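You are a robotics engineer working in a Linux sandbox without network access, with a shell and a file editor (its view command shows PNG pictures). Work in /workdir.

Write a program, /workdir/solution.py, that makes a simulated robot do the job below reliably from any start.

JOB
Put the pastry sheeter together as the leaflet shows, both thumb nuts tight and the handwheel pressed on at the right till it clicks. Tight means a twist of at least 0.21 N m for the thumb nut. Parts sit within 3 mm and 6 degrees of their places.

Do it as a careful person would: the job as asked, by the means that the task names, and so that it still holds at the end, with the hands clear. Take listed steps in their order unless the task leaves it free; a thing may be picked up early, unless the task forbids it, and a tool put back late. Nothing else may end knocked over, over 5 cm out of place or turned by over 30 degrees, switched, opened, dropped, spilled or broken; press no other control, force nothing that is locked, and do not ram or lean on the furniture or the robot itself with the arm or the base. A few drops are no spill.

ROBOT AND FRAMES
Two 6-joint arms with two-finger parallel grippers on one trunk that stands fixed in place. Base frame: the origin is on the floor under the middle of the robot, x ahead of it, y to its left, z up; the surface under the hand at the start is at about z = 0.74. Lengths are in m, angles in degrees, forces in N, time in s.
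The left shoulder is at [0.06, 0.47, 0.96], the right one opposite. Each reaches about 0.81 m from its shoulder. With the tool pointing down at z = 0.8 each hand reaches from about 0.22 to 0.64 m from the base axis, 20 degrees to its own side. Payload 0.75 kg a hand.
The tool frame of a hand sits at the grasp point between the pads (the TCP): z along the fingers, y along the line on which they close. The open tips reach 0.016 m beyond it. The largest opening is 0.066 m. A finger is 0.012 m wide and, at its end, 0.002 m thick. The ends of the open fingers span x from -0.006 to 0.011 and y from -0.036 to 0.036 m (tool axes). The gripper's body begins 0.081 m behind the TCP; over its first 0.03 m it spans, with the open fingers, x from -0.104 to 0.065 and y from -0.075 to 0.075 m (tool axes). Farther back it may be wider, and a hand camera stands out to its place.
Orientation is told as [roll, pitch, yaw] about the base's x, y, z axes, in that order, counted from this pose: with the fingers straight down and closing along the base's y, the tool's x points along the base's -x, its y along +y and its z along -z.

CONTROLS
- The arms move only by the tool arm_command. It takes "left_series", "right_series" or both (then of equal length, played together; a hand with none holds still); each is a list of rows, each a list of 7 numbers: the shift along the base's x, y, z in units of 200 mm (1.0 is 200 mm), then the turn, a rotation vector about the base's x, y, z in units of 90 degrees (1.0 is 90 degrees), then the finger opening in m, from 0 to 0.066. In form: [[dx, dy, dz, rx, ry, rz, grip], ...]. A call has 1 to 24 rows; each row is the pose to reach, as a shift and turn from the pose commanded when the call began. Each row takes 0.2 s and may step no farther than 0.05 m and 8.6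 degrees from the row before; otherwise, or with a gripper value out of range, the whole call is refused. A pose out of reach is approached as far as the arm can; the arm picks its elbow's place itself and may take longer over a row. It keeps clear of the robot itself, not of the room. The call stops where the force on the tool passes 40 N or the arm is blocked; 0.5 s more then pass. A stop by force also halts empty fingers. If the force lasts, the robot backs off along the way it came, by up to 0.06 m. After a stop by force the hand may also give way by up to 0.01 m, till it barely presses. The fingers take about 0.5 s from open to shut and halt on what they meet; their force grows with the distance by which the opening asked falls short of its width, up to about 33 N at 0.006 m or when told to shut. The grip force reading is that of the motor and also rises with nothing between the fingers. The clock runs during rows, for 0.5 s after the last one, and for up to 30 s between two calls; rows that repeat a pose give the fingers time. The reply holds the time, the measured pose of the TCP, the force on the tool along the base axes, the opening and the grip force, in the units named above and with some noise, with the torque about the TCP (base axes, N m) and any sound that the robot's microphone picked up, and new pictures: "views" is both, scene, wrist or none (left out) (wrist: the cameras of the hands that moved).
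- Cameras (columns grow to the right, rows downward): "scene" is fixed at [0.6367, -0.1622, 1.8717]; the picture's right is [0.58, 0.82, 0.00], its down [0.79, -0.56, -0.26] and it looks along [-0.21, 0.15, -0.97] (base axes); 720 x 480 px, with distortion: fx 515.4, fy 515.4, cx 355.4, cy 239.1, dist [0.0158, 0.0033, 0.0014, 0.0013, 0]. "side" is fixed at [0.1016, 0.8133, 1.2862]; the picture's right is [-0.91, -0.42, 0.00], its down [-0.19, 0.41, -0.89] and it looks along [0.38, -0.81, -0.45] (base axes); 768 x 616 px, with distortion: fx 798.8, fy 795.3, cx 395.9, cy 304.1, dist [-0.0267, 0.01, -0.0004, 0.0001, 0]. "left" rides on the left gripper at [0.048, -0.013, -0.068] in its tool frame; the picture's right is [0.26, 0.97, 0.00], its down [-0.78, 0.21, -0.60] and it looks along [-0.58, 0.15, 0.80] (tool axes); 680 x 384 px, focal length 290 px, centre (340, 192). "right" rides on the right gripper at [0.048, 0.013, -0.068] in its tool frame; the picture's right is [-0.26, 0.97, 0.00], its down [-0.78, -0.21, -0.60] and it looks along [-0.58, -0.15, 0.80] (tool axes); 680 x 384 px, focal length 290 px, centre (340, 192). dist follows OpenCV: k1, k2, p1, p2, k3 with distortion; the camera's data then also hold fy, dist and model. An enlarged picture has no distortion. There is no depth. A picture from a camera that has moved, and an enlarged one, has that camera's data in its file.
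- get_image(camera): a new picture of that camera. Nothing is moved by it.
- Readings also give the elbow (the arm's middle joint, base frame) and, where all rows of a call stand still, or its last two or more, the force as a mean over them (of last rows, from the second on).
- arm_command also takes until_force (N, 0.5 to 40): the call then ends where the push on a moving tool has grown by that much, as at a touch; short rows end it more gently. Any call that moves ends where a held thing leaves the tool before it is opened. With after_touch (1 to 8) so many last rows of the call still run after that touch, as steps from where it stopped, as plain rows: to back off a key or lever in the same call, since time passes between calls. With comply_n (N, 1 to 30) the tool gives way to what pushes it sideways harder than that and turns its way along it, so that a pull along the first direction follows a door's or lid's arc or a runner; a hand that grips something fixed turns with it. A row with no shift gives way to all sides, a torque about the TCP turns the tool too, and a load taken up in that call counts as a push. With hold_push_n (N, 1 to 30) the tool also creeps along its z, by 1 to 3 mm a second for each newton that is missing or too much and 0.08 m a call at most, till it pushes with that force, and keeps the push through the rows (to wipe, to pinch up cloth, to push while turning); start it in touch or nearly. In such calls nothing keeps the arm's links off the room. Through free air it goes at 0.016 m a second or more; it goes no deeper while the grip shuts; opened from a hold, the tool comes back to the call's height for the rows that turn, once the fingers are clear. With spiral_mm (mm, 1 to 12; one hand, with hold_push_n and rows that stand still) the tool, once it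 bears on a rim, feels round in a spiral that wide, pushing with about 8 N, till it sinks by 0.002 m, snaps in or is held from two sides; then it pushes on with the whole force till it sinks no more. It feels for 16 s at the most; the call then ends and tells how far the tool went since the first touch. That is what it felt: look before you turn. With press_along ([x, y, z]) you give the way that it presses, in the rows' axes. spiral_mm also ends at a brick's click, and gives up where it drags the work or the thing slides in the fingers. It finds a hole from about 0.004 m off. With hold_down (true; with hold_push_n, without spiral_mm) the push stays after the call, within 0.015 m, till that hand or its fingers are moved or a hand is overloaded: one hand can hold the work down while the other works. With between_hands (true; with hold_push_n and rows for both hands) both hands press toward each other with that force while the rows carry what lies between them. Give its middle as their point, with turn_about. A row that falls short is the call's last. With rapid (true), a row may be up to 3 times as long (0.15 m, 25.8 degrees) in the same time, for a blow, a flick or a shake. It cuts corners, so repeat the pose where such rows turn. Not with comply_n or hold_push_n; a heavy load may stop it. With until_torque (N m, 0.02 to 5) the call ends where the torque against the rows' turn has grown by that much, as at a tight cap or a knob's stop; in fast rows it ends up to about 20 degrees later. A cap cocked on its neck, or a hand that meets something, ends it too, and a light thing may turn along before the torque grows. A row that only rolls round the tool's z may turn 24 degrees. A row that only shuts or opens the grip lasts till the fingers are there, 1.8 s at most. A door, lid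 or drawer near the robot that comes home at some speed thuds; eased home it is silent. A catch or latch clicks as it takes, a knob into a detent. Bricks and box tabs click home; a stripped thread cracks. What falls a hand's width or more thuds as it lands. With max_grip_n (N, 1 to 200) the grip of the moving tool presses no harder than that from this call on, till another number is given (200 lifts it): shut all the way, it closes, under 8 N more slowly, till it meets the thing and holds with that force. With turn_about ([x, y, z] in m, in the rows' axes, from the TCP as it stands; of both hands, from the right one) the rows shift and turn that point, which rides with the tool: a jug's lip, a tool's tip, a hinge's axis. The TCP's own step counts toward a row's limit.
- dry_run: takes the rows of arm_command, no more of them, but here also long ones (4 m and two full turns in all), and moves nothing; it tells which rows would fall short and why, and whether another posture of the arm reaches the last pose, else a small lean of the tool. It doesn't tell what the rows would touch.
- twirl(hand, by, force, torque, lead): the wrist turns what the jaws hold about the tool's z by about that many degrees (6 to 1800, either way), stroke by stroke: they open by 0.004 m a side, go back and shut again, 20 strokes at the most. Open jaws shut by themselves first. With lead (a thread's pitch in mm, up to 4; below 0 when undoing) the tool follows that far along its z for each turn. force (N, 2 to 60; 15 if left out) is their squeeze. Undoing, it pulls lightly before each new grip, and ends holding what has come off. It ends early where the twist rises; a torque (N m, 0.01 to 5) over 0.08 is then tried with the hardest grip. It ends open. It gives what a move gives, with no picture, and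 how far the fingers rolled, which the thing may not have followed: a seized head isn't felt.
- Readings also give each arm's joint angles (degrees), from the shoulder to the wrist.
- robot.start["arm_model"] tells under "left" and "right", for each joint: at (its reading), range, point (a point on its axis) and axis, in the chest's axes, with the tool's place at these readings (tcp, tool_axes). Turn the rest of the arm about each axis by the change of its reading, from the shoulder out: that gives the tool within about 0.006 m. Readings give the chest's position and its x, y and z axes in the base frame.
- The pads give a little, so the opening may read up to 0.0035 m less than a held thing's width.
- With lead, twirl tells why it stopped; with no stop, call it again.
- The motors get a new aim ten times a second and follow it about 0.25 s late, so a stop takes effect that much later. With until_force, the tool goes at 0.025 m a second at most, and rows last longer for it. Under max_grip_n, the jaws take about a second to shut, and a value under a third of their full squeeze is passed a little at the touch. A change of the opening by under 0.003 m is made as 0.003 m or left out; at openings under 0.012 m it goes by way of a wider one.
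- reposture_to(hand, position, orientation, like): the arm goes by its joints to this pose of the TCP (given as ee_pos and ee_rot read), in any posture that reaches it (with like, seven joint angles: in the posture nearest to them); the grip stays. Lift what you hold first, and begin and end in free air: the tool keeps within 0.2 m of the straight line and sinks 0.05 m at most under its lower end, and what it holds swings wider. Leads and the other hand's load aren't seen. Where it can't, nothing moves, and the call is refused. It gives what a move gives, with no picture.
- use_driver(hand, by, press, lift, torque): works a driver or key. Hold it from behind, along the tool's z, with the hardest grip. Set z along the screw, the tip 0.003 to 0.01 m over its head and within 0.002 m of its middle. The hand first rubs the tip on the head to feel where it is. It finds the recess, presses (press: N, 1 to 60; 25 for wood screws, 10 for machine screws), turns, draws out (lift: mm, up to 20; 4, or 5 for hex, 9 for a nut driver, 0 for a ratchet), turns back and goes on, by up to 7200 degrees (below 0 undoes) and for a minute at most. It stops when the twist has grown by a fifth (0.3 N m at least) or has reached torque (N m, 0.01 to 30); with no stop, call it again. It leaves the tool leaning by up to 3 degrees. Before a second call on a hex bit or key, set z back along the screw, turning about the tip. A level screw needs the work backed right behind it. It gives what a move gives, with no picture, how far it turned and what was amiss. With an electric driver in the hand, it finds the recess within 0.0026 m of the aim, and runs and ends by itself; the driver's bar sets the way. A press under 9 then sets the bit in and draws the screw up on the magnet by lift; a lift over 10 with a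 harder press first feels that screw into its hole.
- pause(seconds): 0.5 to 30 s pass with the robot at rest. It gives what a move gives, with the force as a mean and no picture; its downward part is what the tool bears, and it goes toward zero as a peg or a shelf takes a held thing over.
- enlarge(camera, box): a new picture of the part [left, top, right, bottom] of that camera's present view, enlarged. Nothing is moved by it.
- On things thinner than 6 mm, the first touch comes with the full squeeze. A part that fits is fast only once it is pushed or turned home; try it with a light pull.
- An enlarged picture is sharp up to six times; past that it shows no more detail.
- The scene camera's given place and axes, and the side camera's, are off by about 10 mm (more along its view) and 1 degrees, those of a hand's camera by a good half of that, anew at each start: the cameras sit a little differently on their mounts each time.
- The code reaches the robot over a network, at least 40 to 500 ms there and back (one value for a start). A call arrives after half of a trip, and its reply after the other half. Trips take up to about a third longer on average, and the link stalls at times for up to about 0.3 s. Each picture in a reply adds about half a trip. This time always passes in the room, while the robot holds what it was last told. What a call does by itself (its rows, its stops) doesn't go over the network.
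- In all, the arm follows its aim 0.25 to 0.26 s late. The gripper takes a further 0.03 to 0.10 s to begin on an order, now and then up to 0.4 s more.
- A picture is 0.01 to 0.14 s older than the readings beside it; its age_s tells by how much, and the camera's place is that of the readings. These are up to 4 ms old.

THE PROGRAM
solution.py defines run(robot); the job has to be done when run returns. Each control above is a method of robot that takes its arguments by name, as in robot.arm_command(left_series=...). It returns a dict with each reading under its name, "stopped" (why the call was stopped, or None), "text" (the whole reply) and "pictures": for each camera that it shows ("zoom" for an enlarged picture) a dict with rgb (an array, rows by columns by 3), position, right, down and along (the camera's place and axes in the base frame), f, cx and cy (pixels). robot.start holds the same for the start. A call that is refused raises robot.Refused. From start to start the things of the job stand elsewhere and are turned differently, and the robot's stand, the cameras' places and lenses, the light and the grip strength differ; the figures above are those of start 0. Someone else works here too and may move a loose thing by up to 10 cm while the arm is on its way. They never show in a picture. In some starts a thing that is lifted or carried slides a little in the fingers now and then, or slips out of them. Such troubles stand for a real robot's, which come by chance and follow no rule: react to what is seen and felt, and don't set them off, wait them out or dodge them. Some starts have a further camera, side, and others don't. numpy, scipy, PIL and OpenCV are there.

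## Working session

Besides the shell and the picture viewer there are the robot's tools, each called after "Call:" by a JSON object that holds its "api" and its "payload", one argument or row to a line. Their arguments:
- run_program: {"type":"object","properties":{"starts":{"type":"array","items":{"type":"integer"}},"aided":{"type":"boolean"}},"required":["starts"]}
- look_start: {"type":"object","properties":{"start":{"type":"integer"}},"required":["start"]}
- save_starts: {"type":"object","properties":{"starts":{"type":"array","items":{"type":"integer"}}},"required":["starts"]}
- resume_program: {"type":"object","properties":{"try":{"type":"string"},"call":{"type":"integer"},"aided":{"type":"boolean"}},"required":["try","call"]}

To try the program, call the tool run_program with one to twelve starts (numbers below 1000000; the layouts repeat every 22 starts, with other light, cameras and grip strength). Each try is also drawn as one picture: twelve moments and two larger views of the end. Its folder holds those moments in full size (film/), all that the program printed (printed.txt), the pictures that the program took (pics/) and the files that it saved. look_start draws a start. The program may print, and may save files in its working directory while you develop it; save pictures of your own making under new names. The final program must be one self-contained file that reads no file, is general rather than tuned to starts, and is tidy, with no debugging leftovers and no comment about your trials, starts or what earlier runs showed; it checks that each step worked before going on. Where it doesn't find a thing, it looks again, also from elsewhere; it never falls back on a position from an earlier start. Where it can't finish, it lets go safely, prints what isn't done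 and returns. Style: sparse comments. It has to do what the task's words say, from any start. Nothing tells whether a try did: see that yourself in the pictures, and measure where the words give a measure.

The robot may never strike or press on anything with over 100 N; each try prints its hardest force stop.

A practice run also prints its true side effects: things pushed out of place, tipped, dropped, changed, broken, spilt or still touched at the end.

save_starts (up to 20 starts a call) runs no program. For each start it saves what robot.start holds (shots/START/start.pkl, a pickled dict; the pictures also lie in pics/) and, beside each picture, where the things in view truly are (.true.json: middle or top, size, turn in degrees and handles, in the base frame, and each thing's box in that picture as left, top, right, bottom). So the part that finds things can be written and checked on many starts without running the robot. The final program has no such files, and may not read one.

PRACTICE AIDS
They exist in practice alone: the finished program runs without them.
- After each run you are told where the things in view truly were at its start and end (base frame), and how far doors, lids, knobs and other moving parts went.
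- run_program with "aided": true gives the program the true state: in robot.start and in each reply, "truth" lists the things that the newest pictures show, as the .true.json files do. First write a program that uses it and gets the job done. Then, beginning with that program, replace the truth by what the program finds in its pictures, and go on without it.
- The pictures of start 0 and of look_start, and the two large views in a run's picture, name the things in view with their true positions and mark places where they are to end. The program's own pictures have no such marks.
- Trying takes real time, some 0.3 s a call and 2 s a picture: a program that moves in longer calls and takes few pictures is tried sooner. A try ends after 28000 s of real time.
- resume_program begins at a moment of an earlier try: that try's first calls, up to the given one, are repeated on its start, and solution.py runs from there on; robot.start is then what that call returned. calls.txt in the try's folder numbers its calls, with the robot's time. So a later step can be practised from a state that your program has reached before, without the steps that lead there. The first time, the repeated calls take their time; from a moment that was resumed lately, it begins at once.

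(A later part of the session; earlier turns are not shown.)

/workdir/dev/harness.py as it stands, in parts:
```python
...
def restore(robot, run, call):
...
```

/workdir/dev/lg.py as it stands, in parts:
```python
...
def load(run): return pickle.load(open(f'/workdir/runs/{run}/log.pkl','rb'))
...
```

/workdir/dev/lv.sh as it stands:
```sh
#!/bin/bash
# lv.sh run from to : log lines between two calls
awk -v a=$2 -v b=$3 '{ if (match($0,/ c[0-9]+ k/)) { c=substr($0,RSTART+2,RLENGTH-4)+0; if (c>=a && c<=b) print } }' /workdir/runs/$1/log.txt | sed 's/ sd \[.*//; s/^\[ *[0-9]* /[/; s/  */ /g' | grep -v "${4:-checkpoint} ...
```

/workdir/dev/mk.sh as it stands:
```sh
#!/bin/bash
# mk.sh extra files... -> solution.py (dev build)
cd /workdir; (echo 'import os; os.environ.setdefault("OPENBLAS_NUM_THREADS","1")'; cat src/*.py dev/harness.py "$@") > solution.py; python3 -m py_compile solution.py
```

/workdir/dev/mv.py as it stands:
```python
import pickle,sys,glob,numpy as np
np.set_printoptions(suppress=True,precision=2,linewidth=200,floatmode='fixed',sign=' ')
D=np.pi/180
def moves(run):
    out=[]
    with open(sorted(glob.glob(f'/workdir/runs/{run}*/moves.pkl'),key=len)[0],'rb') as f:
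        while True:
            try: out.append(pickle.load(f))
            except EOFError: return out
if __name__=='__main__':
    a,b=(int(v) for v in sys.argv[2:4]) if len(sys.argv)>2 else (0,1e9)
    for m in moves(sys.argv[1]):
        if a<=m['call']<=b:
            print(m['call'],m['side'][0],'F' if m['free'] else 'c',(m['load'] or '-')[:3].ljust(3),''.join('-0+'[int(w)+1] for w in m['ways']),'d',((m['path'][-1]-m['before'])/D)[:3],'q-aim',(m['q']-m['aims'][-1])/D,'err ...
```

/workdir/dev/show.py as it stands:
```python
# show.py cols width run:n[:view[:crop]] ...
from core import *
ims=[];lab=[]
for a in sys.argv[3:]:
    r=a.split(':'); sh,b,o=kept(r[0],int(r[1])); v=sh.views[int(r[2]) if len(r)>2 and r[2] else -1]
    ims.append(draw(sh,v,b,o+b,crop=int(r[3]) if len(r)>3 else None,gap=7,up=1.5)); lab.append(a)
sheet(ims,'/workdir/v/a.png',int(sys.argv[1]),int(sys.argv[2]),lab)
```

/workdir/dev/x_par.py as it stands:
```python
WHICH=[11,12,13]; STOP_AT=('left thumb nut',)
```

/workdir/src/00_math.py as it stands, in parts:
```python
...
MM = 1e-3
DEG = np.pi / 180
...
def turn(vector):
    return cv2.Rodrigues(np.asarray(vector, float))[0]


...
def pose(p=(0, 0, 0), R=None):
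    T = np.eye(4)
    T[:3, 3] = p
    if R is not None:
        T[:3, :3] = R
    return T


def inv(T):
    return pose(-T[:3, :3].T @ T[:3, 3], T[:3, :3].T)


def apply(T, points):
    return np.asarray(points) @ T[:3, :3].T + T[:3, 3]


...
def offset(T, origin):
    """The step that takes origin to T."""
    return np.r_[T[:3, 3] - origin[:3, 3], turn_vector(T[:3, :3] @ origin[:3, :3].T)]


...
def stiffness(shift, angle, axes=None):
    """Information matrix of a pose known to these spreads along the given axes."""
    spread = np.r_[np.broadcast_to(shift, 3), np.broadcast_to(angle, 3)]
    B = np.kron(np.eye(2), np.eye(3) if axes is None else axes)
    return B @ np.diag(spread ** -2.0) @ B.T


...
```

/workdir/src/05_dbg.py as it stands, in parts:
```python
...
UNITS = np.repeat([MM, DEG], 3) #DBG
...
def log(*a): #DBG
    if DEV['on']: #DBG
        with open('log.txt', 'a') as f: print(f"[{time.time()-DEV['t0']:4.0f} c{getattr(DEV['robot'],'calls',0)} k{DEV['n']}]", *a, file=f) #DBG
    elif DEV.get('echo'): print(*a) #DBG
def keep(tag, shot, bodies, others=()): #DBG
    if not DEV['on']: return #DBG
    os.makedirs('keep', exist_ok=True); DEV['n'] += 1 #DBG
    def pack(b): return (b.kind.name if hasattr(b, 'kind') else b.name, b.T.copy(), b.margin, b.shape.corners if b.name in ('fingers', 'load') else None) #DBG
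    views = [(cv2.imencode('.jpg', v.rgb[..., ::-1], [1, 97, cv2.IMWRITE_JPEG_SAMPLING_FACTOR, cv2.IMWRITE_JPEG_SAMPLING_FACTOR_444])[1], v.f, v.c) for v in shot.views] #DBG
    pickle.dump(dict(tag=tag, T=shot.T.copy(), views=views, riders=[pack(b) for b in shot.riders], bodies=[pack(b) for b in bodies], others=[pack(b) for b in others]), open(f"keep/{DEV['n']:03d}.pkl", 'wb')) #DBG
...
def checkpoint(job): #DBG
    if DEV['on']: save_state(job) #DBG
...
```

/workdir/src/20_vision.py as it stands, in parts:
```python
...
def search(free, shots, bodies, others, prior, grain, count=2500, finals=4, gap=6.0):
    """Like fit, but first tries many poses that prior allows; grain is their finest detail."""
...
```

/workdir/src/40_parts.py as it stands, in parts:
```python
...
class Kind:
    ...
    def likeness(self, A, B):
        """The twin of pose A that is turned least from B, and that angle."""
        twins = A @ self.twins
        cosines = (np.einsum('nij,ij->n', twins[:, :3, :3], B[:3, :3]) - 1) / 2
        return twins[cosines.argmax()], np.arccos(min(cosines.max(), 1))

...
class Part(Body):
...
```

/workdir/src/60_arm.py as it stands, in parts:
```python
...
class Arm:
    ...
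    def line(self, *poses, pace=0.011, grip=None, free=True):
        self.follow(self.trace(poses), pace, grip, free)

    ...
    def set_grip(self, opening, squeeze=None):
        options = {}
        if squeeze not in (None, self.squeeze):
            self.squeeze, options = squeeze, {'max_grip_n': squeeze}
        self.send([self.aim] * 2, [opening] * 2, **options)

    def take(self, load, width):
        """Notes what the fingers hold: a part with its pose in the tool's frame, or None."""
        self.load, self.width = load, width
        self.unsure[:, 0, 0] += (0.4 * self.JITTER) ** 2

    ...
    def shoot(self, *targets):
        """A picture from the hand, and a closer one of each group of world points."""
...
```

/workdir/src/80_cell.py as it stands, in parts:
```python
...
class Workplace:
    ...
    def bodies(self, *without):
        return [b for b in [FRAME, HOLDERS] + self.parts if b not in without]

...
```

Call:
{"api": "run_program", "payload": {
  "starts": [12,0]
}}

```text
start 12: the program ran to its end; ended at 224 s after 132 calls; force stops 0; side effects: sh nut0 is still touched; picture: runs/022_start12/film.png
truly, at the start (base frame, m): flour pan middle [0.435, -0.481, 0.763], turned -81.0 degrees; lower bearing middle [0.315, 0.26, 0.768], turned 67.0 degrees; lower bearing middle [0.244, 0.23, 0.768], turned -118.0 degrees; gap block middle [0.272, 0.156, 0.775], turned 128.0 degrees; gap block middle [0.265, 0.067, 0.775], turned -81.0 degrees; top block middle [0.25, 0.012, 0.768], turned 168.0 degrees; top block middle [0.25, -0.064, 0.768], turned -128.0 degrees; steel roller middle [0.425, 0.137, 0.777], turned 9.0 degrees; wooden roller middle [0.503, 0.158, 0.777], turned 9.0 degrees; dough table middle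 [0.51, -0.439, 0.766], turned -81.0 degrees; dough table middle [0.666, -0.464, 0.76], turned -102.0 degrees; finger guard middle [0.294, -0.17, 0.777], turned -81.0 degrees; bridge plate middle [0.341, 0.132, 0.777], turned -81.0 degrees; thumb nut middle [0.362, -0.486, 0.764], turned -93.0 degrees; thumb nut middle [0.354, -0.565, 0.764], turned -51.0 degrees; handwheel middle [0.347, -0.362, 0.793], turned 9.0 degrees
truly, at the end (base frame, m): flour pan middle [0.435, -0.481, 0.763], turned -81.0 degrees; lower bearing middle [0.315, 0.26, 0.768], turned 67.0 degrees; lower bearing middle [0.244, 0.23, 0.768], turned -118.0 degrees; gap block middle [0.272, 0.156, 0.775], turned 128.0 degrees; gap block middle [0.265, 0.067, 0.775], turned -81.0 degrees; top block middle [0.25, 0.012, 0.768], turned 168.0 degrees; top block middle [0.25, -0.064, 0.768], turned -128.0 degrees; steel roller middle [0.425, 0.137, 0.777], turned 9.0 degrees; wooden roller middle [0.503, 0.158, 0.777], turned 9.0 degrees; dough table middle [0.51, -0.439, 0.766], turned -81.0 degrees; dough table middle [0.666, -0.464, 0.76], turned -102.0 degrees; finger guard middle [0.426, -0.149, 0.871], turned -81.0 degrees; bridge plate middle [0.461, -0.142, 0.904], turned -81.0 degrees; thumb nut middle [0.427, -0.062, 0.912], turned 172.0 degrees; thumb nut middle [0.354, -0.565, 0.764], turned -51.0 degrees; handwheel middle [0.347, -0.362, 0.793], turned 9.0 degrees

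start 0: the program ran to its end; ended at 244 s after 156 calls; force stops 0; side effects: sh nut0 is still touched; picture: runs/022_start0/film.png
truly, at the start (base frame, m): flour pan middle [0.354, -0.331, 0.763], turned -101.0 degrees; lower bearing middle [0.407, 0.236, 0.768], turned -177.0 degrees; lower bearing middle [0.351, 0.204, 0.768], turned -1.0 degrees; gap block middle [0.431, 0.154, 0.775], turned 113.0 degrees; gap block middle [0.521, 0.404, 0.775], turned -32.0 degrees; top block middle [0.498, 0.126, 0.768], turned -110.0 degrees; top block middle [0.426, 0.355, 0.768], turned 93.0 degrees; steel roller middle [0.563, 0.251, 0.777], turned -11.0 degrees; wooden roller middle [0.643, 0.243, 0.777], turned -11.0 degrees; dough table middle [0.439, -0.317, 0.766], turned -101.0 degrees; dough table middle [0.487, -0.439, 0.766], turned -102.0 degrees; finger guard middle [0.331, 0.011, 0.777], turned -101.0 degrees; bridge plate middle [0.482, 0.276, 0.777], turned -101.0 degrees; thumb nut middle [0.282, -0.286, 0.764], turned -101.0 degrees; thumb nut middle [0.354, -0.45, 0.749], turned 172.0 degrees; handwheel middle [0.314, -0.188, 0.793], turned -11.0 degrees
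truly, at the end (base frame, m): flour pan middle [0.354, -0.331, 0.763], turned -101.0 degrees; lower bearing middle [0.407, 0.236, 0.768], turned -177.0 degrees; lower bearing middle [0.351, 0.204, 0.768], turned -1.0 degrees; gap block middle [0.431, 0.154, 0.775], turned 113.0 degrees; gap block middle [0.521, 0.404, 0.775], turned -32.0 degrees; top block middle [0.498, 0.126, 0.768], turned -110.0 degrees; top block middle [0.426, 0.355, 0.768], turned 93.0 degrees; steel roller middle [0.563, 0.251, 0.777], turned -11.0 degrees; wooden roller middle [0.643, 0.243, 0.777], turned -11.0 degrees; dough table middle [0.439, -0.317, 0.766], turned -101.0 degrees; dough table middle [0.487, -0.439, 0.766], turned -102.0 degrees; finger guard middle [0.462, -0.016, 0.871], turned -101.0 degrees; bridge plate middle [0.498, -0.024, 0.904], turned -101.0 degrees; thumb nut middle [0.495, 0.065, 0.913], turned 179.0 degrees; thumb nut middle [0.354, -0.45, 0.749], turned 172.0 degrees; handwheel middle [0.314, -0.188, 0.793], turned -11.0 degrees
```

```bash
cd /workdir; dev/lv.sh 022_start12 68 140 "zzz" 130 | grep -v "examine\|confirm"; dev/lv.sh 022_start0 70 160 "zzz" 130 | grep -v "examine\|confirm"
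```

```text
[c68 k31] recheck finger guard 0.87 0.87 n 316 p=[-169.3 0.8 22.4] r=[-0.5 0.4 0.1] by [ 0.42 0.89 -0.02]
[c69 k32] at grasp [-1.8 -0.24 0.32 -0.23 0.3 0.09]
[c70 k32] shut 2.0 of 3.1 force 33.3 [-0.64 -0.51 -0.11 -0.14 -0. 0.09]
[c72 k32] feel 0.81 n 136 scale 1 [ 0.11 -0.16 -0.25 0.09 -0.68 0.14]
[c72 k33] plan finger guard: right g30 w3 cost 0.1 via 0 tilt [1] open 16 rel 1 
[c74 k33] feel 0.81 n 138 scale 0.4 [ 0.15 -0.29 0.2 0.15 0.65 0.33]
[c74 k34] sight right wrong 0.6 score 0.77 n 379 [-0.91 -0.75 0.78 0.06 -0.06 -0.08]
[c75 k35] above [-1.49 -1.48 40.54 -0.26 0.02 -0.24]
[c76 k35] above [-2.7 0.38 40.33 -0.26 0.02 0.06]
[c77 k35] above [-1.51 -1.55 40.18 -0.35 0.03 0.06]
[c78 k35] peck [ 0.1 -0.24 22.06 0.06 0.03 0.02]
[c79 k35] feel 0.81 n 133 scale 0.4 [-0.04 0. 0.18 -0.09 0.59 0.06]
[c80 k36] down 0 [ 0.09 -1.05 1.78 -0.09 0.22 0.02]
[c84 k36] sight right wrong 0.6 score 0.75 n 545 [-1.19 -0.73 0.59 0.08 -0.13 0. ]
[c84 k37] inspect finger guard 0.77 n 338 [-0.6 -0.24 5.52 -4.55 -1.53 -0.29]
[c87 k38] sight right wrong 0.6 score 0.77 n 1868 [ 0.03 0.07 0.81 0.02 0.05 -0.02]
[c87 k39] inspect finger guard 0.93 n 324 [-0.34 -0.05 1.47 0.11 -0.51 0.08]
[c87 k40] checkpoint 87
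[c87 k40] == bridge plate
[c87 k40] plan bridge plate: right g31 w14 cost 1.2 via 0 tilt [30, 30] open 27 rel 1 
[c90 k40] recheck bridge plate 0.94 0.94 n 323 p=[-75. 290.5 8. ] r=[ 0.1 -0.3 0.1] by [-0.65 0.17 1.13]
[c91 k41] at grasp [-0.61 0.82 0.55 0.11 -0.28 0.24]
[c92 k41] shut 13.4 of 14.0 force 32.8 [-0.14 1.15 0.55 0.12 -0.19 0.29]
[c94 k41] feel 0.89 n 265 scale 1 [ 0.17 -0.03 0.16 0.1 -0.06 0.29]
[c94 k42] plan bridge plate: right g36 w14 cost 0.2 via 0 tilt [30] open 27 rel 1 
[c96 k42] feel 0.79 n 309 scale 0.4 [ 0.26 0.03 -0.49 -2.19 0.21 -1.33]
[c96 k43] sight right wrong 0.6 score 0.84 n 54 [ 0.03 -0.01 0.01 -0.01 -0.02 0. ]
[c98 k44] sight right wrong 0.6 score 0.76 n 152 [ 0.11 0.12 -0.12 0.01 0.03 -0.12]
[c100 k45] above [ 1.78 1.47 25.29 0.09 0.1 0.07]
[c101 k45] peck [ 1.4 2.81 20.41 1.12 -0.37 0.05]
[c102 k45] feel 0.72 n 312 scale 0.4 [-0.66 -0.01 0.15 -0.16 -1.37 -0.11]
[c104 k46] above [-1. -0.09 25.47 -0.02 0.08 0.02]
[c105 k46] peck [ 0.22 0.51 13.08 0.02 0. 0.09]
[c106 k46] feel 0.71 n 317 scale 0.4 [-0.24 0.04 0.23 -0.07 -0.12 0.01]
[c107 k47] down 0 [-0.62 0.45 0.91 0.04 -0.14 0.04]
[c111 k47] sight right wrong 0.6 score 0.83 n 129 [ 0.03 0.02 0.3 -0.01 0.1 -0.1 ]
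[c111 k48] inspect bridge plate 0.69 n 392 [-0.55 0.19 -0.05 0.12 -0.79 -0.02]
[c111 k49] checkpoint 111
[c111 k49] == left thumb nut
[c111 k49] plan left thumb nut: right g16 w28 cost 0.5 via 0 tilt [11, 10] open 42 rel 0 
[c115 k49] recheck thumb nut 0.62 0.62 n 185 p=[-152. -324.8 3.5] r=[-1.2 0.2 7.3] by [ 0.95 -2.05 3.6 ]
[c115 k49] identify 0.61 rank 1.36 vs 1.37 p=[-152.1 -324.3 2.8] r=[-1.2 -0.4 -2.5]
[c117 k50] at grasp [ 0.51 0.03 -1.1 0.07 0.03 0.11]
[c118 k50] shut 28.0 of 28.5 force 33.4 [ 0.8 -0.02 -1.2 0.06 0.03 0.01]
[c121 k50] feel 0.63 n 362 scale 1 [-0.13 -0.11 3.09 0.35 2.23 -0.67]
[c121 k51] plan left thumb nut: right g102 w28 cost 0.2 via 0 tilt [12] open 42 rel 0 
[c125 k51] feel 0.68 n 265 scale 0.4 [-0.6 0.11 1.02 -0.24 -1.87 0.19]
[c125 k52] sight right wrong 0.6 score 0.70 n 114 [-0.52 0.08 0.8 -0.06 0.13 0.13]
[c128 k53] sight right wrong 0.6 score 0.70 n 638 [-0.8 -0.09 0.28 -0.04 0.01 -0.17]
[c130 k54] above [ 1.61 -0.35 20.08 -0. -0.09 0.1 ]
[c131 k54] above [-0.19 0.17 20.29 -0.09 0.08 0.19]
[c132 k54] peck [ 0.1 -0.61 8.1 -0.09 -0.15 -0.19]
[c132 k54] checkpoint 132
[c132 k54] END cpu 22 rss 252
[c72 k31] checkpoint 72
[c72 k31] == finger guard
[c72 k31] plan finger guard: right g15 w3 cost 1.5 via 0 tilt [30, 30] open 16 rel 1 
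[c75 k31] recheck finger guard 0.91 0.91 n 306 p=[-170.7 0.8 21.1] r=[-0.1 -0.1 0.1] by [-0.49 0.64 -0.03]
[c77 k32] at grasp [ 1.2 0.08 0.53 0.03 0.27 -0.4 ]
[c78 k32] shut 2.0 of 3.1 force 32.9 [ 1.11 0.58 0.84 0.24 0.2 -0.25]
[c79 k32] ! arm_command stopped in row 7 (right hand): the held thing left the tool; the commanded pose is now the measured one []
[c79 k32] TROUBLE the right arm was stopped: stopped in row 7 (right hand): the held thing left the tool; the commanded pose is no
[c79 k32] checkpoint 79
[c79 k32] == finger guard
[c82 k32] adrift [ 1.23 1.04 -3.16 -0.11 3.65 0.94]
[c85 k32] overview 0.68
[c86 k34] plan finger guard: right g15 w3 cost 1.5 via 0 tilt [30, 30] open 16 rel 1 
[c89 k34] recheck finger guard 0.92 0.91 n 367 p=[-170.8 1.1 21.5] r=[-0.1 -0.1 0.3] by [-0.37 0.87 0.41]
[c91 k35] at grasp [-0.07 -0.4 -0.82 -0.11 -0.14 0.25]
[c92 k35] shut 2.0 of 3.1 force 33.0 [ 0.59 -1.09 -0.64 -0.01 -0.31 0.15]
[c94 k35] feel 0.92 n 203 scale 1 [-0.28 -0.08 -1.58 -0.37 -0.46 -0.45]
[c94 k36] plan finger guard: right g30 w3 cost 0.7 via 0 tilt [30] open 16 rel 1 
[c95 k36] adrift [-0.16 -0.76 1.65 0.23 -1.03 -0.44]
[c97 k36] feel 0.91 n 203 scale 0.4 [-0.09 -0.08 0.53 0.05 0.72 0.05]
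[c97 k37] sight right wrong 0.7 score 0.82 n 617 [-0.06 -0.21 0.24 -0.15 -0.06 -0.09]
[c98 k38] above [-1.27 1.85 44.36 0.51 -0.52 -0.25]
[c99 k38] above [ 0.1 -0.29 41.03 0.5 -0. -0.16]
[c100 k38] above [-2.6 -0.57 40.37 -0.11 0.07 -0.2 ]
[c101 k38] peck [ 0.35 -1.01 21.64 0. 0.07 -0.06]
[c102 k38] feel 0.91 n 181 scale 0.4 [-0.01 -0.05 0.22 0.12 0.15 0.09]
[c103 k39] down 0 [-0.95 -1.03 -0.52 0.05 0.29 0.2 ]
[c107 k39] sight right wrong 0.7 score 0.79 n 995 [-0.01 0.1 0.27 -0.09 -0.07 -0.03]
[c107 k40] inspect finger guard 0.90 n 340 [-0.96 -0.5 -0.96 -0.23 0.05 0.16]
[c107 k41] checkpoint 107
[c107 k41] == bridge plate
[c107 k41] plan bridge plate: left g33 w14 cost 2.8 via 0 tilt [45, 45] open 27 rel 1 
[c108 k41] adrift [ 0.78 -0.05 -0.3 -0.57 0.81 0.9 ]
[c112 k41] recheck bridge plate 0.82 0.82 n 463 p=[-76. 289. 7.4] r=[-0. -1. 0.] by [-0.9 -0.92 0.03]
[c113 k42] at grasp [-1.04 -0.41 1.07 -0.04 -0.1 -0.38]
[c114 k42] shut 13.4 of 14.0 force 32.7 [-0.98 -0.71 0.58 -0.12 0.12 -0.19]
[c116 k42] feel 0.76 n 387 scale 1 [-0.42 0.08 0.34 -1.08 -0.13 -1. ]
[c116 k43] plan bridge plate: left g36 w14 cost 1.8 via 0 tilt [45] open 27 rel 1 
[c118 k43] feel 0.71 n 387 scale 0.4 [ 0.33 -0.09 0.26 -0.17 -0.83 0.33]
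[c118 k44] sight left wrong 0.7 score 0.81 n 101 [-0.16 0.08 0.09 0.02 -0.07 -0.04]
[c120 k45] sight left wrong 0.6 score 0.78 n 327 [-0.4 0.52 0.85 0.04 -0.14 0.03]
[c122 k46] above [-0.82 -0.69 22.48 0.02 0.24 -0.13]
[c123 k46] peck [ 0.4 -0.36 13.07 -0.22 0.05 0.07]
[c124 k46] feel 0.72 n 391 scale 0.4 [-0.19 -0.13 -0.11 0.23 -0.7 0.62]
[c125 k47] down 0 [ 0.54 0.02 2.6 -0.13 -0.1 0.16]
[c126 k47] down 5 [ 1.08 -1.15 0.37 -0.83 0.06 0.5 ]
[c130 k47] sight left wrong 0.6 score 0.72 n 165 [-0.86 0.62 1. 0.05 -0.19 0.05]
[c130 k48] inspect bridge plate 0.79 n 456 [-0.1 -0.92 0.27 0.42 -0.9 0.53]
[c130 k49] checkpoint 130
[c130 k49] == left thumb nut
[c130 k49] plan left thumb nut: right g7 w28 cost 2.1 via 0 tilt [40, 40] open 42 rel 0 
[c135 k49] recheck thumb nut 0.75 0.75 n 222 p=[-159.3 -300.1 1.3] r=[-0.6 -1.4 -2.9] by [ 0.36 -0.39 1.34]
[c135 k49] identify 0.75 rank 1.68 vs 1.69 p=[-158.8 -300.7 1.8] r=[-0.6 -0.6 2.2]
[c137 k50] at grasp [-0.57 -0.25 0.89 0.04 0.05 0.07]
[c138 k50] shut 28.3 of 28.5 force 32.7 [ 0.15 0.39 0.7 0.31 -0.11 -0.18]
[c141 k50] feel 0.84 n 517 scale 1 [-0.01 0.1 0.39 0.37 -0.44 0.63]
[c141 k51] plan left thumb nut: right g102 w28 cost 1.6 via 0 tilt [40] open 42 rel 0 
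[c145 k51] feel 0.78 n 317 scale 0.4 [-0.2 -0.04 0.56 -0.65 0.25 -0.67]
[c145 k52] sight right wrong 0.6 score 0.50 n 84 [-0.66 -0.85 0.72 0.02 0.14 -0.01]
[c148 k53] sight right wrong 0.6 score 0.80 n 272 [-1.04 -1.51 0.24 -0.05 0.05 -0.02]
[c149 k54] adrift [-0.22 -0.91 2.1 0.08 -1.05 -0.21]
[c150 k54] above [-0.59 -1.6 16.35 -0.68 0.42 0.35]
[c151 k54] above [-1.35 -0.57 21.49 -0.08 -0.15 0.23]
[c152 k54] above [-0.41 -1.53 18.67 -0.23 0.45 -0.17]
[c153 k54] peck [-0.13 1.61 13.12 0.42 -0.24 -0.18]
[c155 k54] above [-2.27 0.01 17. -0.08 0.28 0.35]
[c156 k54] peck [-0.08 0.4 9.53 0.27 0.1 0.11]
[c156 k54] checkpoint 156
[c156 k54] END cpu 22 rss 244
```

```bash
cd /workdir/dev; python3 - <<'E'
from mv import *
for m in moves('022_start0'):
    if 86<=m['call']<=99 or 142<=m['call']<=156: print(m['call'],m['side'][0],''.join('-0+'[int(w)+1] for w in m['ways']),(m['q']-m['aims'][-1])/D,'min elbow aim',round(min(a[2] for a in m['aims'])/D,1),(m['q']/D).round(), len(m['aims']))
E
sed -n '95,96p;146,150p' ../runs/022_start0/calls.txt | cut -c1-300; OMP_NUM_THREADS=1 python3 show.py 3 620 022_start12:38 022_start12:40 022_start12:50 022_start12:51 022_start12:43 022_start0:52
```

```text
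88 r 0+0000 [-0.03  0.42  0.61 -0.20 -0.25  0.06] min elbow aim 87.4 [  58.00   35.00   89.00   20.00   30.00  141.00] 28
90 r ++-+-- [-0.13  0.66  0.49 -0.28  0.14  0.43] min elbow aim 84.8 [  59.00   41.00   85.00   22.00   26.00  140.00] 7
91 r --+00- [ 0.32  2.90 -0.21 -0.13  0.07  0.19] min elbow aim 85.5 [  58.00   41.00   86.00   22.00   26.00  139.00] 2
93 r 0---++ [ 0.11  2.68  1.03  0.08 -0.51 -0.08] min elbow aim 84.7 [  59.00   37.00   86.00   18.00   30.00  143.00] 7
95 r -+-++- [ 0.16 -0.20  2.41  0.12 -1.07 -0.03] min elbow aim 53.5 [  45.00   41.00   56.00   19.00   58.00  138.00] 6
98 r ++---+ [-0.17  0.17  0.92 -0.11 -0.17 -0.06] min elbow aim 54.4 [  45.00   42.00   55.00   18.00   57.00  138.00] 3
99 r -+0++- [ 0.02  0.24  0.77  0.07 -0.68 -0.07] min elbow aim 54.8 [  45.00   42.00   56.00   18.00   57.00  138.00] 2
143 r 0+0000 [-0.08  0.13  1.10 -0.01 -0.55 -0.23] min elbow aim 47.8 [52.00 46.00 49.00 -4.00 45.00  2.00] 28
146 r +-+--+ [-0.13  2.59  0.44  0.03 -0.30  0.08] min elbow aim 46.5 [54.00 23.00 85.00 -7.00 32.00  7.00] 9
149 r -+-++- [ 0.10 -0.61  3.09 -0.15 -1.19  0.16] min elbow aim 45.9 [52.00 45.00 49.00 -4.00 46.00  1.00] 7
150 r +++--+ [-0.35  0.44  0.06  0.64  0.72 -0.85] min elbow aim 48.7 [52.00 47.00 49.00 -5.00 45.00  3.00] 3
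151 r +-+--+ [-0.17  2.74  0.61  0.19  0.21 -0.50] min elbow aim 49.2 [52.00 46.00 50.00 -5.00 44.00  4.00] 2
152 r -+-+++ [ 0.12  0.18  1.53  0.09 -0.16 -0.34] min elbow aim 48.3 [52.00 46.00 50.00 -5.00 44.00  4.00] 2
153 r +++--+ [-0.13  0.02 -0.37 -0.07  0.54  0.06] min elbow aim 49.6 [52.00 47.00 51.00 -6.00 42.00  4.00] 5
154 r ---++- [ 0.24  3.14  1.22 -0.42 -0.53  0.62] min elbow aim 47.4 [52.00 46.00 49.00 -5.00 45.00  4.00] 6
155 r 0+++-- [ 0.03  0.20  0.73  0.23 -0.10 -0.06] min elbow aim 48.4 [52.00 46.00 50.00 -5.00 44.00  3.00] 3
156 r -++--+ [ 0.14  0.06  0.26  0.65  0.20 -0.69] min elbow aim 49.8 [52.00 47.00 51.00 -5.00 42.00  4.00] 5
95 152.6 s arm_command
96 153.4 s reposture_to
146 232.7 s arm_command
147 232.8 s get_image
148 232.8 s enlarge
149 234.9 s arm_command
150 236.1 s arm_command
```

View /workdir/v/a.png

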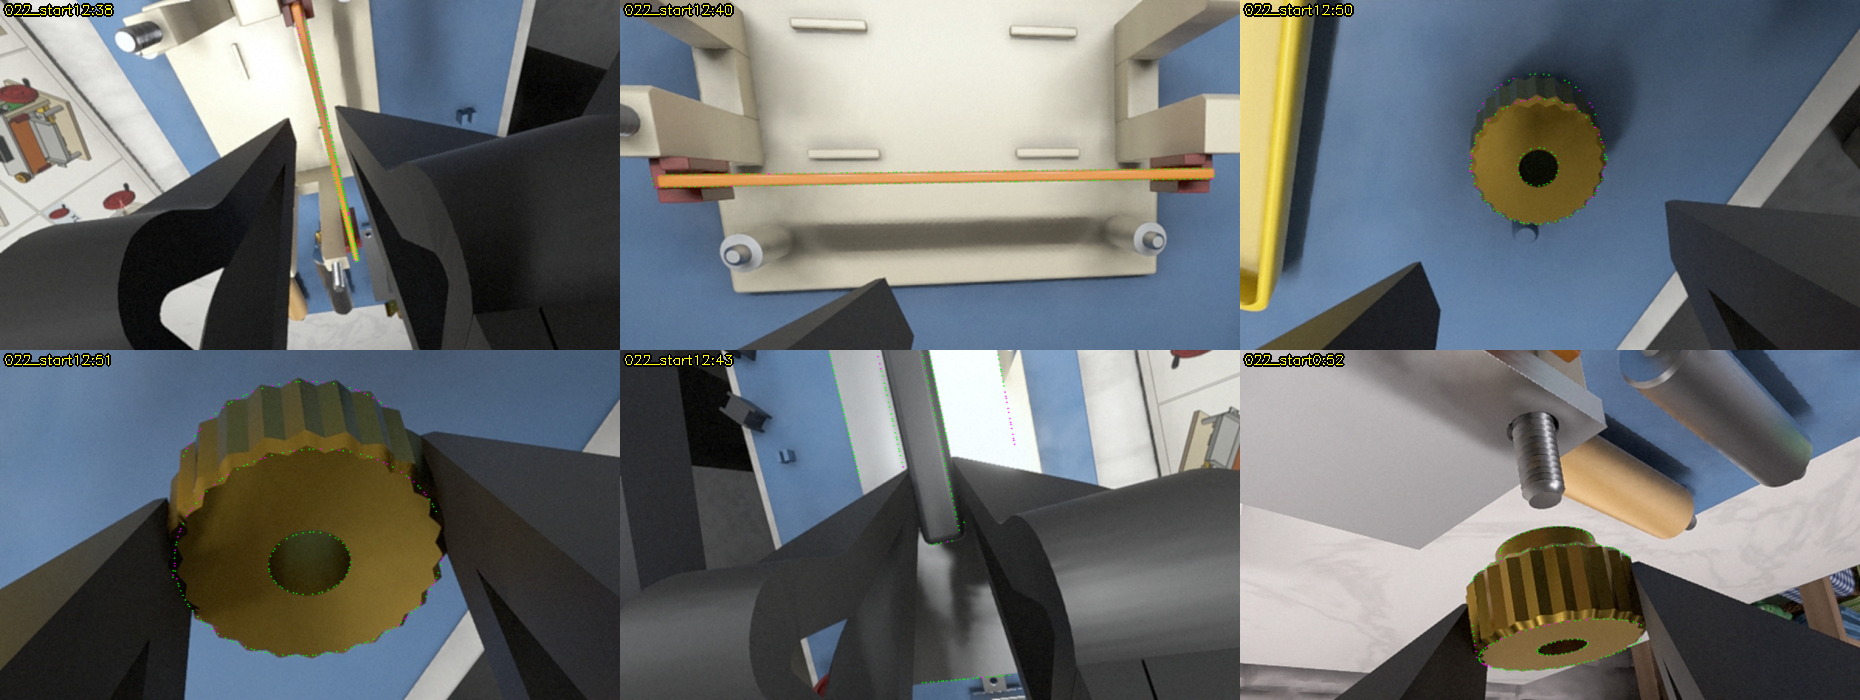

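```bash
cd /workdir; grep -h "inspect\|feel" runs/022_start12/log.txt runs/022_start0/log.txt | sed 's/  */ /g' | cut -c1-170 | head -24; cat > dev/x_t.py <<'E'
def twist(arm, axis):
    r = arm.reply; R = (arm.fix @ arm.model.base)[:3, :3]
    F, M = R @ r[arm.side + '_contact_force'], R @ r[arm.side + '_moment']
    return (M + np.cross(arm.tool[:3, 3] - axis, F))[2], F
@harness
def run(robot):
    job = restore(robot, RUN, CALL)
    arm = job.arms[1]; seat = job.seats[13]; axis = seat.T[:3, 3]
    home = seat.kind.likeness(seat.T, arm.tool @ arm.load.T)[0]
    G = inv(arm.load.T)
    def tool(h, a): return pose(Z * h) @ home @ pose(R=turn(Z * a * DEG)) @ G
    def show(tag):
        t, F = twist(arm, axis)
        log(tag, offset(arm.tool @ inv(G), home) / UNITS, f'tw {t:.2f}', F, f'open {arm.opening/MM:.1f}')
    arm.line(tool(2 * MM, 0), pace=0.004, free=False); show('push')
    arm.line(tool(-6 * MM, 0), pace=0.004, free=False); show('push')
    h = offset(arm.tool @ inv(G), home)[2]
    arm.line(tool(h - 3 * MM, -45), free=False); show('turn')
    arm.line(arm.tool, free=False)
    arm.set_grip(0.04); arm.take(None, 0); show('open')
    part = Part(seat.kind, pose(Z * h) @ home)
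    for k in range(6):
        arm.line(*[tool(h, a) for a in (-20, 0, 20, 45)])
        shot = arm.shoot(apply(part.T, part.shape.vertices))
        located = search(part, [shot], [part], job.bodies(), stiffness(2 * MM, 2 * DEG), 0.7 * MM, 600, 2, 4)
        log('nut', f'{located.score:.2f}', offset(part.T, home) / UNITS); keep('nut', shot, [part], job.bodies())
        h = offset(part.T, home)[2]
        arm.set_grip(0); show('shut')
        arm.line(*[tool(h, a) for a in (20, 0, -20, -45)], free=False); show('turn')
        arm.set_grip(0.04)
E
echo "RUN='022_start12'; CALL=132" > dev/x_par.py; dev/mk.sh dev/x_par.py dev/x_t.py
```

```text
[ 205 c72 k32] feel 0.81 n 136 scale 1 [ 0.11 -0.16 -0.25 0.09 -0.68 0.14] sd [0.27 0.26 1.96 0.56 0.22 0.16]
[ 212 c74 k33] feel 0.81 n 138 scale 0.4 [ 0.15 -0.29 0.2 0.15 0.65 0.33] sd [0.22 0.51 1.42 1.37 0.18 0.2 ]
[ 227 c79 k35] feel 0.81 n 133 scale 0.4 [-0.04 0. 0.18 -0.09 0.59 0.06] sd [0.25 0.79 1.65 1.67 0.18 0.24]
[ 250 c84 k37] inspect finger guard 0.77 n 338 [-0.6 -0.24 5.52 -4.55 -1.53 -0.29] sd [0.08 0.98 1.65 1.33 0.15 0.08]
[ 256 c87 k39] inspect finger guard 0.93 n 324 [-0.34 -0.05 1.47 0.11 -0.51 0.08] sd [0.61 0.31 0.61 1.78 1.59 0.03]
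[ 281 c94 k41] feel 0.89 n 265 scale 1 [ 0.17 -0.03 0.16 0.1 -0.06 0.29] sd [0.06 0.14 0.18 0.14 0.17 0.17]
[ 292 c96 k42] feel 0.79 n 309 scale 0.4 [ 0.26 0.03 -0.49 -2.19 0.21 -1.33] sd [0.08 0.16 0.23 0.15 0.19 0.15]
[ 310 c102 k45] feel 0.72 n 312 scale 0.4 [-0.66 -0.01 0.15 -0.16 -1.37 -0.11] sd [0.08 0.15 0.22 0.14 0.21 0.16]
[ 318 c106 k46] feel 0.71 n 317 scale 0.4 [-0.24 0.04 0.23 -0.07 -0.12 0.01] sd [0.08 0.15 0.22 0.14 0.21 0.16]
[ 328 c111 k48] inspect bridge plate 0.69 n 392 [-0.55 0.19 -0.05 0.12 -0.79 -0.02] sd [0.08 0.14 0.3 0.31 0.23 0.1 ]
[ 350 c121 k50] feel 0.63 n 362 scale 1 [-0.13 -0.11 3.09 0.35 2.23 -0.67] sd [0.13 0.18 0.18 0.35 0.4 1.85]
[ 366 c125 k51] feel 0.68 n 265 scale 0.4 [-0.6 0.11 1.02 -0.24 -1.87 0.19] sd [0.24 0.14 0.2 0.45 0.4 1.99]
[ 241 c94 k35] feel 0.92 n 203 scale 1 [-0.28 -0.08 -1.58 -0.37 -0.46 -0.45] sd [0.3 0.83 1.53 1.08 0.25 0.22]
[ 249 c97 k36] feel 0.91 n 203 scale 0.4 [-0.09 -0.08 0.53 0.05 0.72 0.05] sd [0.25 0.48 0.94 0.91 0.2 0.21]
[ 264 c102 k38] feel 0.91 n 181 scale 0.4 [-0.01 -0.05 0.22 0.12 0.15 0.09] sd [0.26 0.47 1.07 1.15 0.2 0.24]
[ 276 c107 k40] inspect finger guard 0.90 n 340 [-0.96 -0.5 -0.96 -0.23 0.05 0.16] sd [0.11 0.61 0.9 1.31 0.16 0.16]
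[ 304 c116 k42] feel 0.76 n 387 scale 1 [-0.42 0.08 0.34 -1.08 -0.13 -1. ] sd [0.06 0.14 0.15 0.29 0.16 0.13]
[ 314 c118 k43] feel 0.71 n 387 scale 0.4 [ 0.33 -0.09 0.26 -0.17 -0.83 0.33] sd [0.07 0.13 0.16 0.24 0.18 0.14]
[ 326 c124 k46] feel 0.72 n 391 scale 0.4 [-0.19 -0.13 -0.11 0.23 -0.7 0.62] sd [0.07 0.13 0.16 0.24 0.18 0.13]
[ 342 c130 k48] inspect bridge plate 0.79 n 456 [-0.1 -0.92 0.27 0.42 -0.9 0.53] sd [0.07 0.09 0.23 0.23 0.22 0.08]
[ 370 c141 k50] feel 0.84 n 517 scale 1 [-0.01 0.1 0.39 0.37 -0.44 0.63] sd [0.14 0.14 0.06 0.15 0.15 1.47]
[ 389 c145 k51] feel 0.78 n 317 scale 0.4 [-0.2 -0.04 0.56 -0.65 0.25 -0.67] sd [0.19 0.23 0.09 0.23 0.22 1.71]
```

Call:
{"api": "resume_program", "payload": {
  "try": "022_start12",
  "call": 132
}}

```text
start 12: the program ran to its end; ended at 303 s after 41 calls; force stops 0; side effects: none; picture: runs/023_start12/film.png
truly, at the start (base frame, m): flour pan middle [0.435, -0.481, 0.763], turned -81.0 degrees; lower bearing middle [0.315, 0.26, 0.768], turned 67.0 degrees; lower bearing middle [0.244, 0.23, 0.768], turned -118.0 degrees; gap block middle [0.272, 0.156, 0.775], turned 128.0 degrees; gap block middle [0.265, 0.067, 0.775], turned -81.0 degrees; top block middle [0.25, 0.012, 0.768], turned 168.0 degrees; top block middle [0.25, -0.064, 0.768], turned -128.0 degrees; steel roller middle [0.425, 0.137, 0.777], turned 9.0 degrees; wooden roller middle [0.503, 0.158, 0.777], turned 9.0 degrees; dough table middle [0.51, -0.439, 0.766], turned -81.0 degrees; dough table middle [0.666, -0.464, 0.76], turned -102.0 degrees; finger guard middle [0.294, -0.17, 0.777], turned -81.0 degrees; bridge plate middle [0.341, 0.132, 0.777], turned -81.0 degrees; thumb nut middle [0.362, -0.486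, 0.764], turned -93.0 degrees; thumb nut middle [0.354, -0.565, 0.764], turned -51.0 degrees; handwheel middle [0.347, -0.362, 0.793], turned 9.0 degrees
truly, at the end (base frame, m): flour pan middle [0.435, -0.481, 0.763], turned -81.0 degrees; lower bearing middle [0.315, 0.26, 0.768], turned 67.0 degrees; lower bearing middle [0.244, 0.23, 0.768], turned -118.0 degrees; gap block middle [0.272, 0.156, 0.775], turned 128.0 degrees; gap block middle [0.265, 0.067, 0.775], turned -81.0 degrees; top block middle [0.25, 0.012, 0.768], turned 168.0 degrees; top block middle [0.25, -0.064, 0.768], turned -128.0 degrees; steel roller middle [0.425, 0.137, 0.777], turned 9.0 degrees; wooden roller middle [0.503, 0.158, 0.777], turned 9.0 degrees; dough table middle [0.51, -0.439, 0.766], turned -81.0 degrees; dough table middle [0.666, -0.464, 0.76], turned -102.0 degrees; finger guard middle [0.426, -0.149, 0.871], turned -81.0 degrees; bridge plate middle [0.461, -0.142, 0.904], turned -81.0 degrees; thumb nut middle [0.427, -0.062, 0.91], turned -52.0 degrees; thumb nut middle [0.354, -0.565, 0.764], turned -51.0 degrees; handwheel middle [0.347, -0.362, 0.793], turned 9.0 degrees
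```

```bash
cd /workdir; dev/lv.sh 023_start12 0 999 "zzz" 150
```

```text
[c133 k0] push [ 0.11 -0.61 8.08 0.05 -0.42 -0.08] tw -0.05 [-0.16 -0.21 15.7 ] open 27.7
[c134 k0] push [ 0.63 -0.03 7.04 0.32 -0.73 -0.04] tw -0.08 [-3.83 -2.26 19.11] open 27.7
[c135 k0] turn [ 0.53 -0.42 7.04 0.03 -0.16 -44.41] tw 0.09 [-11.45 -10.57 0.94] open 27.7
[c137 k0] open [ 0.4 -0.24 7.16 -0.08 -0.07 -44.53] tw -0.02 [-0.5 0.68 -1.8 ] open 39.8
[c140 k0] nut 0.62 [-0.73 -1.98 9.03 -2.64 1.76 1.87]
[c141 k1] shut [-0.12 -0.61 7.19 0.05 0.1 45.05] tw -0.12 [-11.51 -7.02 0.32] open 27.7
[c142 k1] turn [ 0.07 -0.69 6.99 -0.28 0.01 -44.77] tw 0.13 [-7.24 -7.58 0.03] open 27.7
[c146 k1] nut 0.62 [-0.75 -2.14 8.83 -3.02 1.92 6.57]
[c147 k2] shut [-0.09 0.08 8.61 -0.11 0.24 45.13] tw -0.08 [-8.64 -6.15 0.22] open 27.7
[c148 k2] turn [ 0.63 -0.75 8.39 -0.16 -0.3 -44.95] tw 0.06 [-8.85 -9.46 -0.57] open 27.7
[c152 k2] nut 0.63 [-0.49 -2.21 8.89 -3.59 1.3 4.62]
[c153 k3] shut [ 0.12 0.41 9.17 0.06 -0.04 45.02] tw 0.01 [-6.51 -4.15 0.81] open 27.7
[c154 k3] turn [ 1.05 -0.59 9.05 0.03 -0.06 -44.72] tw 0.07 [-6.57 -7.18 -0.27] open 27.7
[c158 k3] nut 0.62 [-1.07 -2.09 8.56 -3.43 1.89 6.17]
[c159 k4] shut [ 0.09 0.01 9.3 -0.02 0.18 45.34] tw -0.08 [-10.69 -5.63 0.01] open 27.7
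[c160 k4] turn [ 0.6 -0.51 9.04 0.02 0.04 -44.72] tw 0.05 [-8.38 -8.42 -0.07] open 27.7
[c164 k4] nut 0.63 [-0.28 -2.47 8.25 -3.53 0.65 4.77]
[c165 k5] shut [-0.11 -0.02 8.68 -0.08 -0.05 45.2 ] tw -0.03 [-8.18 -5.82 0.52] open 27.7
[c166 k5] turn [ 0.41 -0.8 8.25 0.03 -0.07 -44.81] tw 0.08 [-8.55 -8.19 -0.47] open 27.7
[c170 k5] nut 0.62 [-0.64 -2.59 8.07 -3.79 1.45 5.99]
[c171 k6] shut [ 0.15 0.36 8.49 0.05 0.1 45.14] tw -0.06 [-8.77 -6.34 -0.68] open 27.7
[c172 k6] turn [ 0.79 -0.6 8.26 -0.08 0.03 -44.84] tw 0.07 [-7.18 -8.5 0.23] open 27.7
[c173 k6] END cpu 6 rss 136
```

```bash
cd /workdir/dev; OMP_NUM_THREADS=1 python3 show.py 3 620 023_start12:1 023_start12:4 023_start12:6
```

```text
(no output)
```

View /workdir/v/a.png

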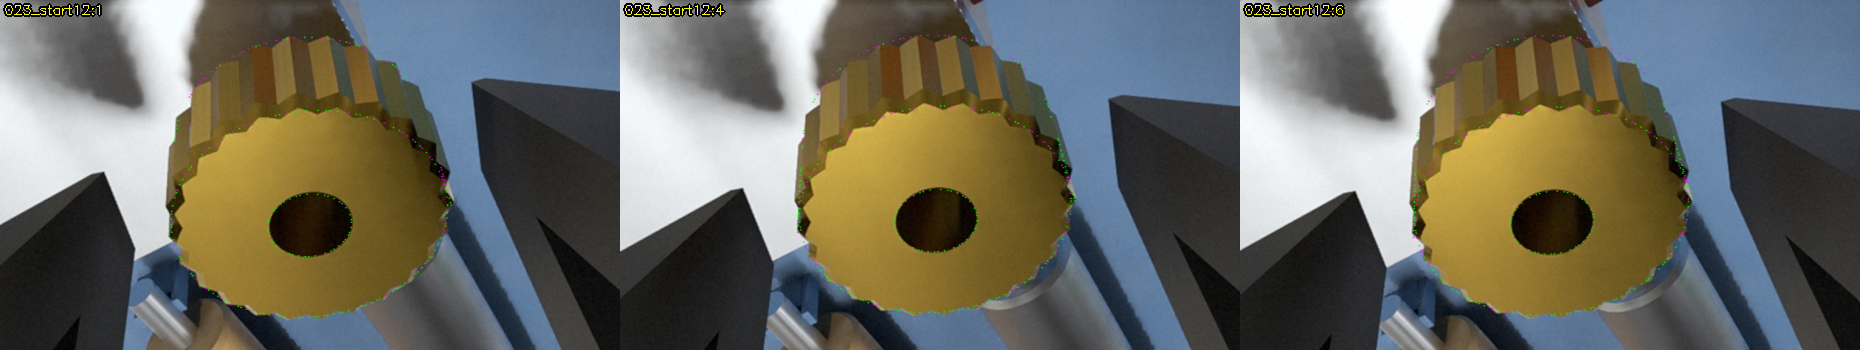

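```bash
cd /workdir; tail -4 runs/023_start12/log.txt | cut -c1-40; head -3 runs/023_start12/log.txt | cut -c1-40; tail -2 runs/023_start12/calls.txt; python3 - <<'E'
s=open('dev/x_t.py').read()
s=s[:s.index('    part = Part(')]+'''    for k in range(26):
        h = max(h - 1.25 * MM / 4, 0)
        arm.line(*[tool(h, a) for a in (-20, 0, 20, 45)], pace=0.04)
        arm.set_grip(0, 11)
        arm.line(*[tool(h, a) for a in (20, 0, -20, -45)], pace=0.04, free=False); show(f'turn {k}')
        t = twist(arm, axis)[0]
        arm.set_grip(0.038)
        if t > 0.22: break
    checkpoint(job)
    for force in (11, 16, 22, 200):
        arm.line(*[tool(h, a) for a in (-20, 0, 15)], pace=0.04)
        arm.set_grip(0, force); show(f'shut {force} ' + str(arm.reply['right_gripper_force']))
        for a in (13, 11, 9, 6, 0, -10):
            arm.line(tool(h, a), free=False); show(f' turn {a}')
        arm.set_grip(0.038)
    log(arm.reply['text'])
'''
open('dev/x_t.py','w').write(s)
E
dev/mk.sh dev/x_par.py dev/x_t.py
```

```text
[ 583 c170 k5] nut 0.62 [-0.64 -2.59  8.
[ 588 c171 k6] shut [ 0.15  0.36  8.49  
[ 604 c172 k6] turn [  0.79  -0.6    8.2
[ 606 c173 k6] END cpu 6 rss 136
[ 380 c133 k0] push [ 0.11 -0.61  8.08  
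[ 388 c134 k0] push [ 0.63 -0.03  7.04  
[ 397 c135 k0] turn [  0.53  -0.42   7.0
172 301.6 s arm_command
173 302.9 s arm_command
```

Call:
{"api": "resume_program", "payload": {
  "try": "022_start12",
  "call": 132
}}

```text
start 12: the program ran to its end; ended at 554 s after 137 calls; force stops 0; side effects: none; picture: runs/024_start12/film.png
truly, at the start (base frame, m): flour pan middle [0.435, -0.481, 0.763], turned -81.0 degrees; lower bearing middle [0.315, 0.26, 0.768], turned 67.0 degrees; lower bearing middle [0.244, 0.23, 0.768], turned -118.0 degrees; gap block middle [0.272, 0.156, 0.775], turned 128.0 degrees; gap block middle [0.265, 0.067, 0.775], turned -81.0 degrees; top block middle [0.25, 0.012, 0.768], turned 168.0 degrees; top block middle [0.25, -0.064, 0.768], turned -128.0 degrees; steel roller middle [0.425, 0.137, 0.777], turned 9.0 degrees; wooden roller middle [0.503, 0.158, 0.777], turned 9.0 degrees; dough table middle [0.51, -0.439, 0.766], turned -81.0 degrees; dough table middle [0.666, -0.464, 0.76], turned -102.0 degrees; finger guard middle [0.294, -0.17, 0.777], turned -81.0 degrees; bridge plate middle [0.341, 0.132, 0.777], turned -81.0 degrees; thumb nut middle [0.362, -0.486, 0.764], turned -93.0 degrees; thumb nut middle [0.354, -0.565, 0.764], turned -51.0 degrees; handwheel middle [0.347, -0.362, 0.793], turned 9.0 degrees
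truly, at the end (base frame, m): flour pan middle [0.435, -0.481, 0.763], turned -81.0 degrees; lower bearing middle [0.315, 0.26, 0.768], turned 67.0 degrees; lower bearing middle [0.244, 0.23, 0.768], turned -118.0 degrees; gap block middle [0.272, 0.156, 0.775], turned 128.0 degrees; gap block middle [0.265, 0.067, 0.775], turned -81.0 degrees; top block middle [0.25, 0.012, 0.768], turned 168.0 degrees; top block middle [0.25, -0.064, 0.768], turned -128.0 degrees; steel roller middle [0.425, 0.137, 0.777], turned 9.0 degrees; wooden roller middle [0.503, 0.158, 0.777], turned 9.0 degrees; dough table middle [0.51, -0.439, 0.766], turned -81.0 degrees; dough table middle [0.667, -0.464, 0.76], turned -102.0 degrees; finger guard middle [0.426, -0.149, 0.871], turned -81.0 degrees; bridge plate middle [0.461, -0.142, 0.904], turned -81.0 degrees; thumb nut middle [0.427, -0.062, 0.905], turned 161.0 degrees; thumb nut middle [0.354, -0.565, 0.764], turned -51.0 degrees; handwheel middle [0.347, -0.362, 0.793], turned 9.0 degrees
```

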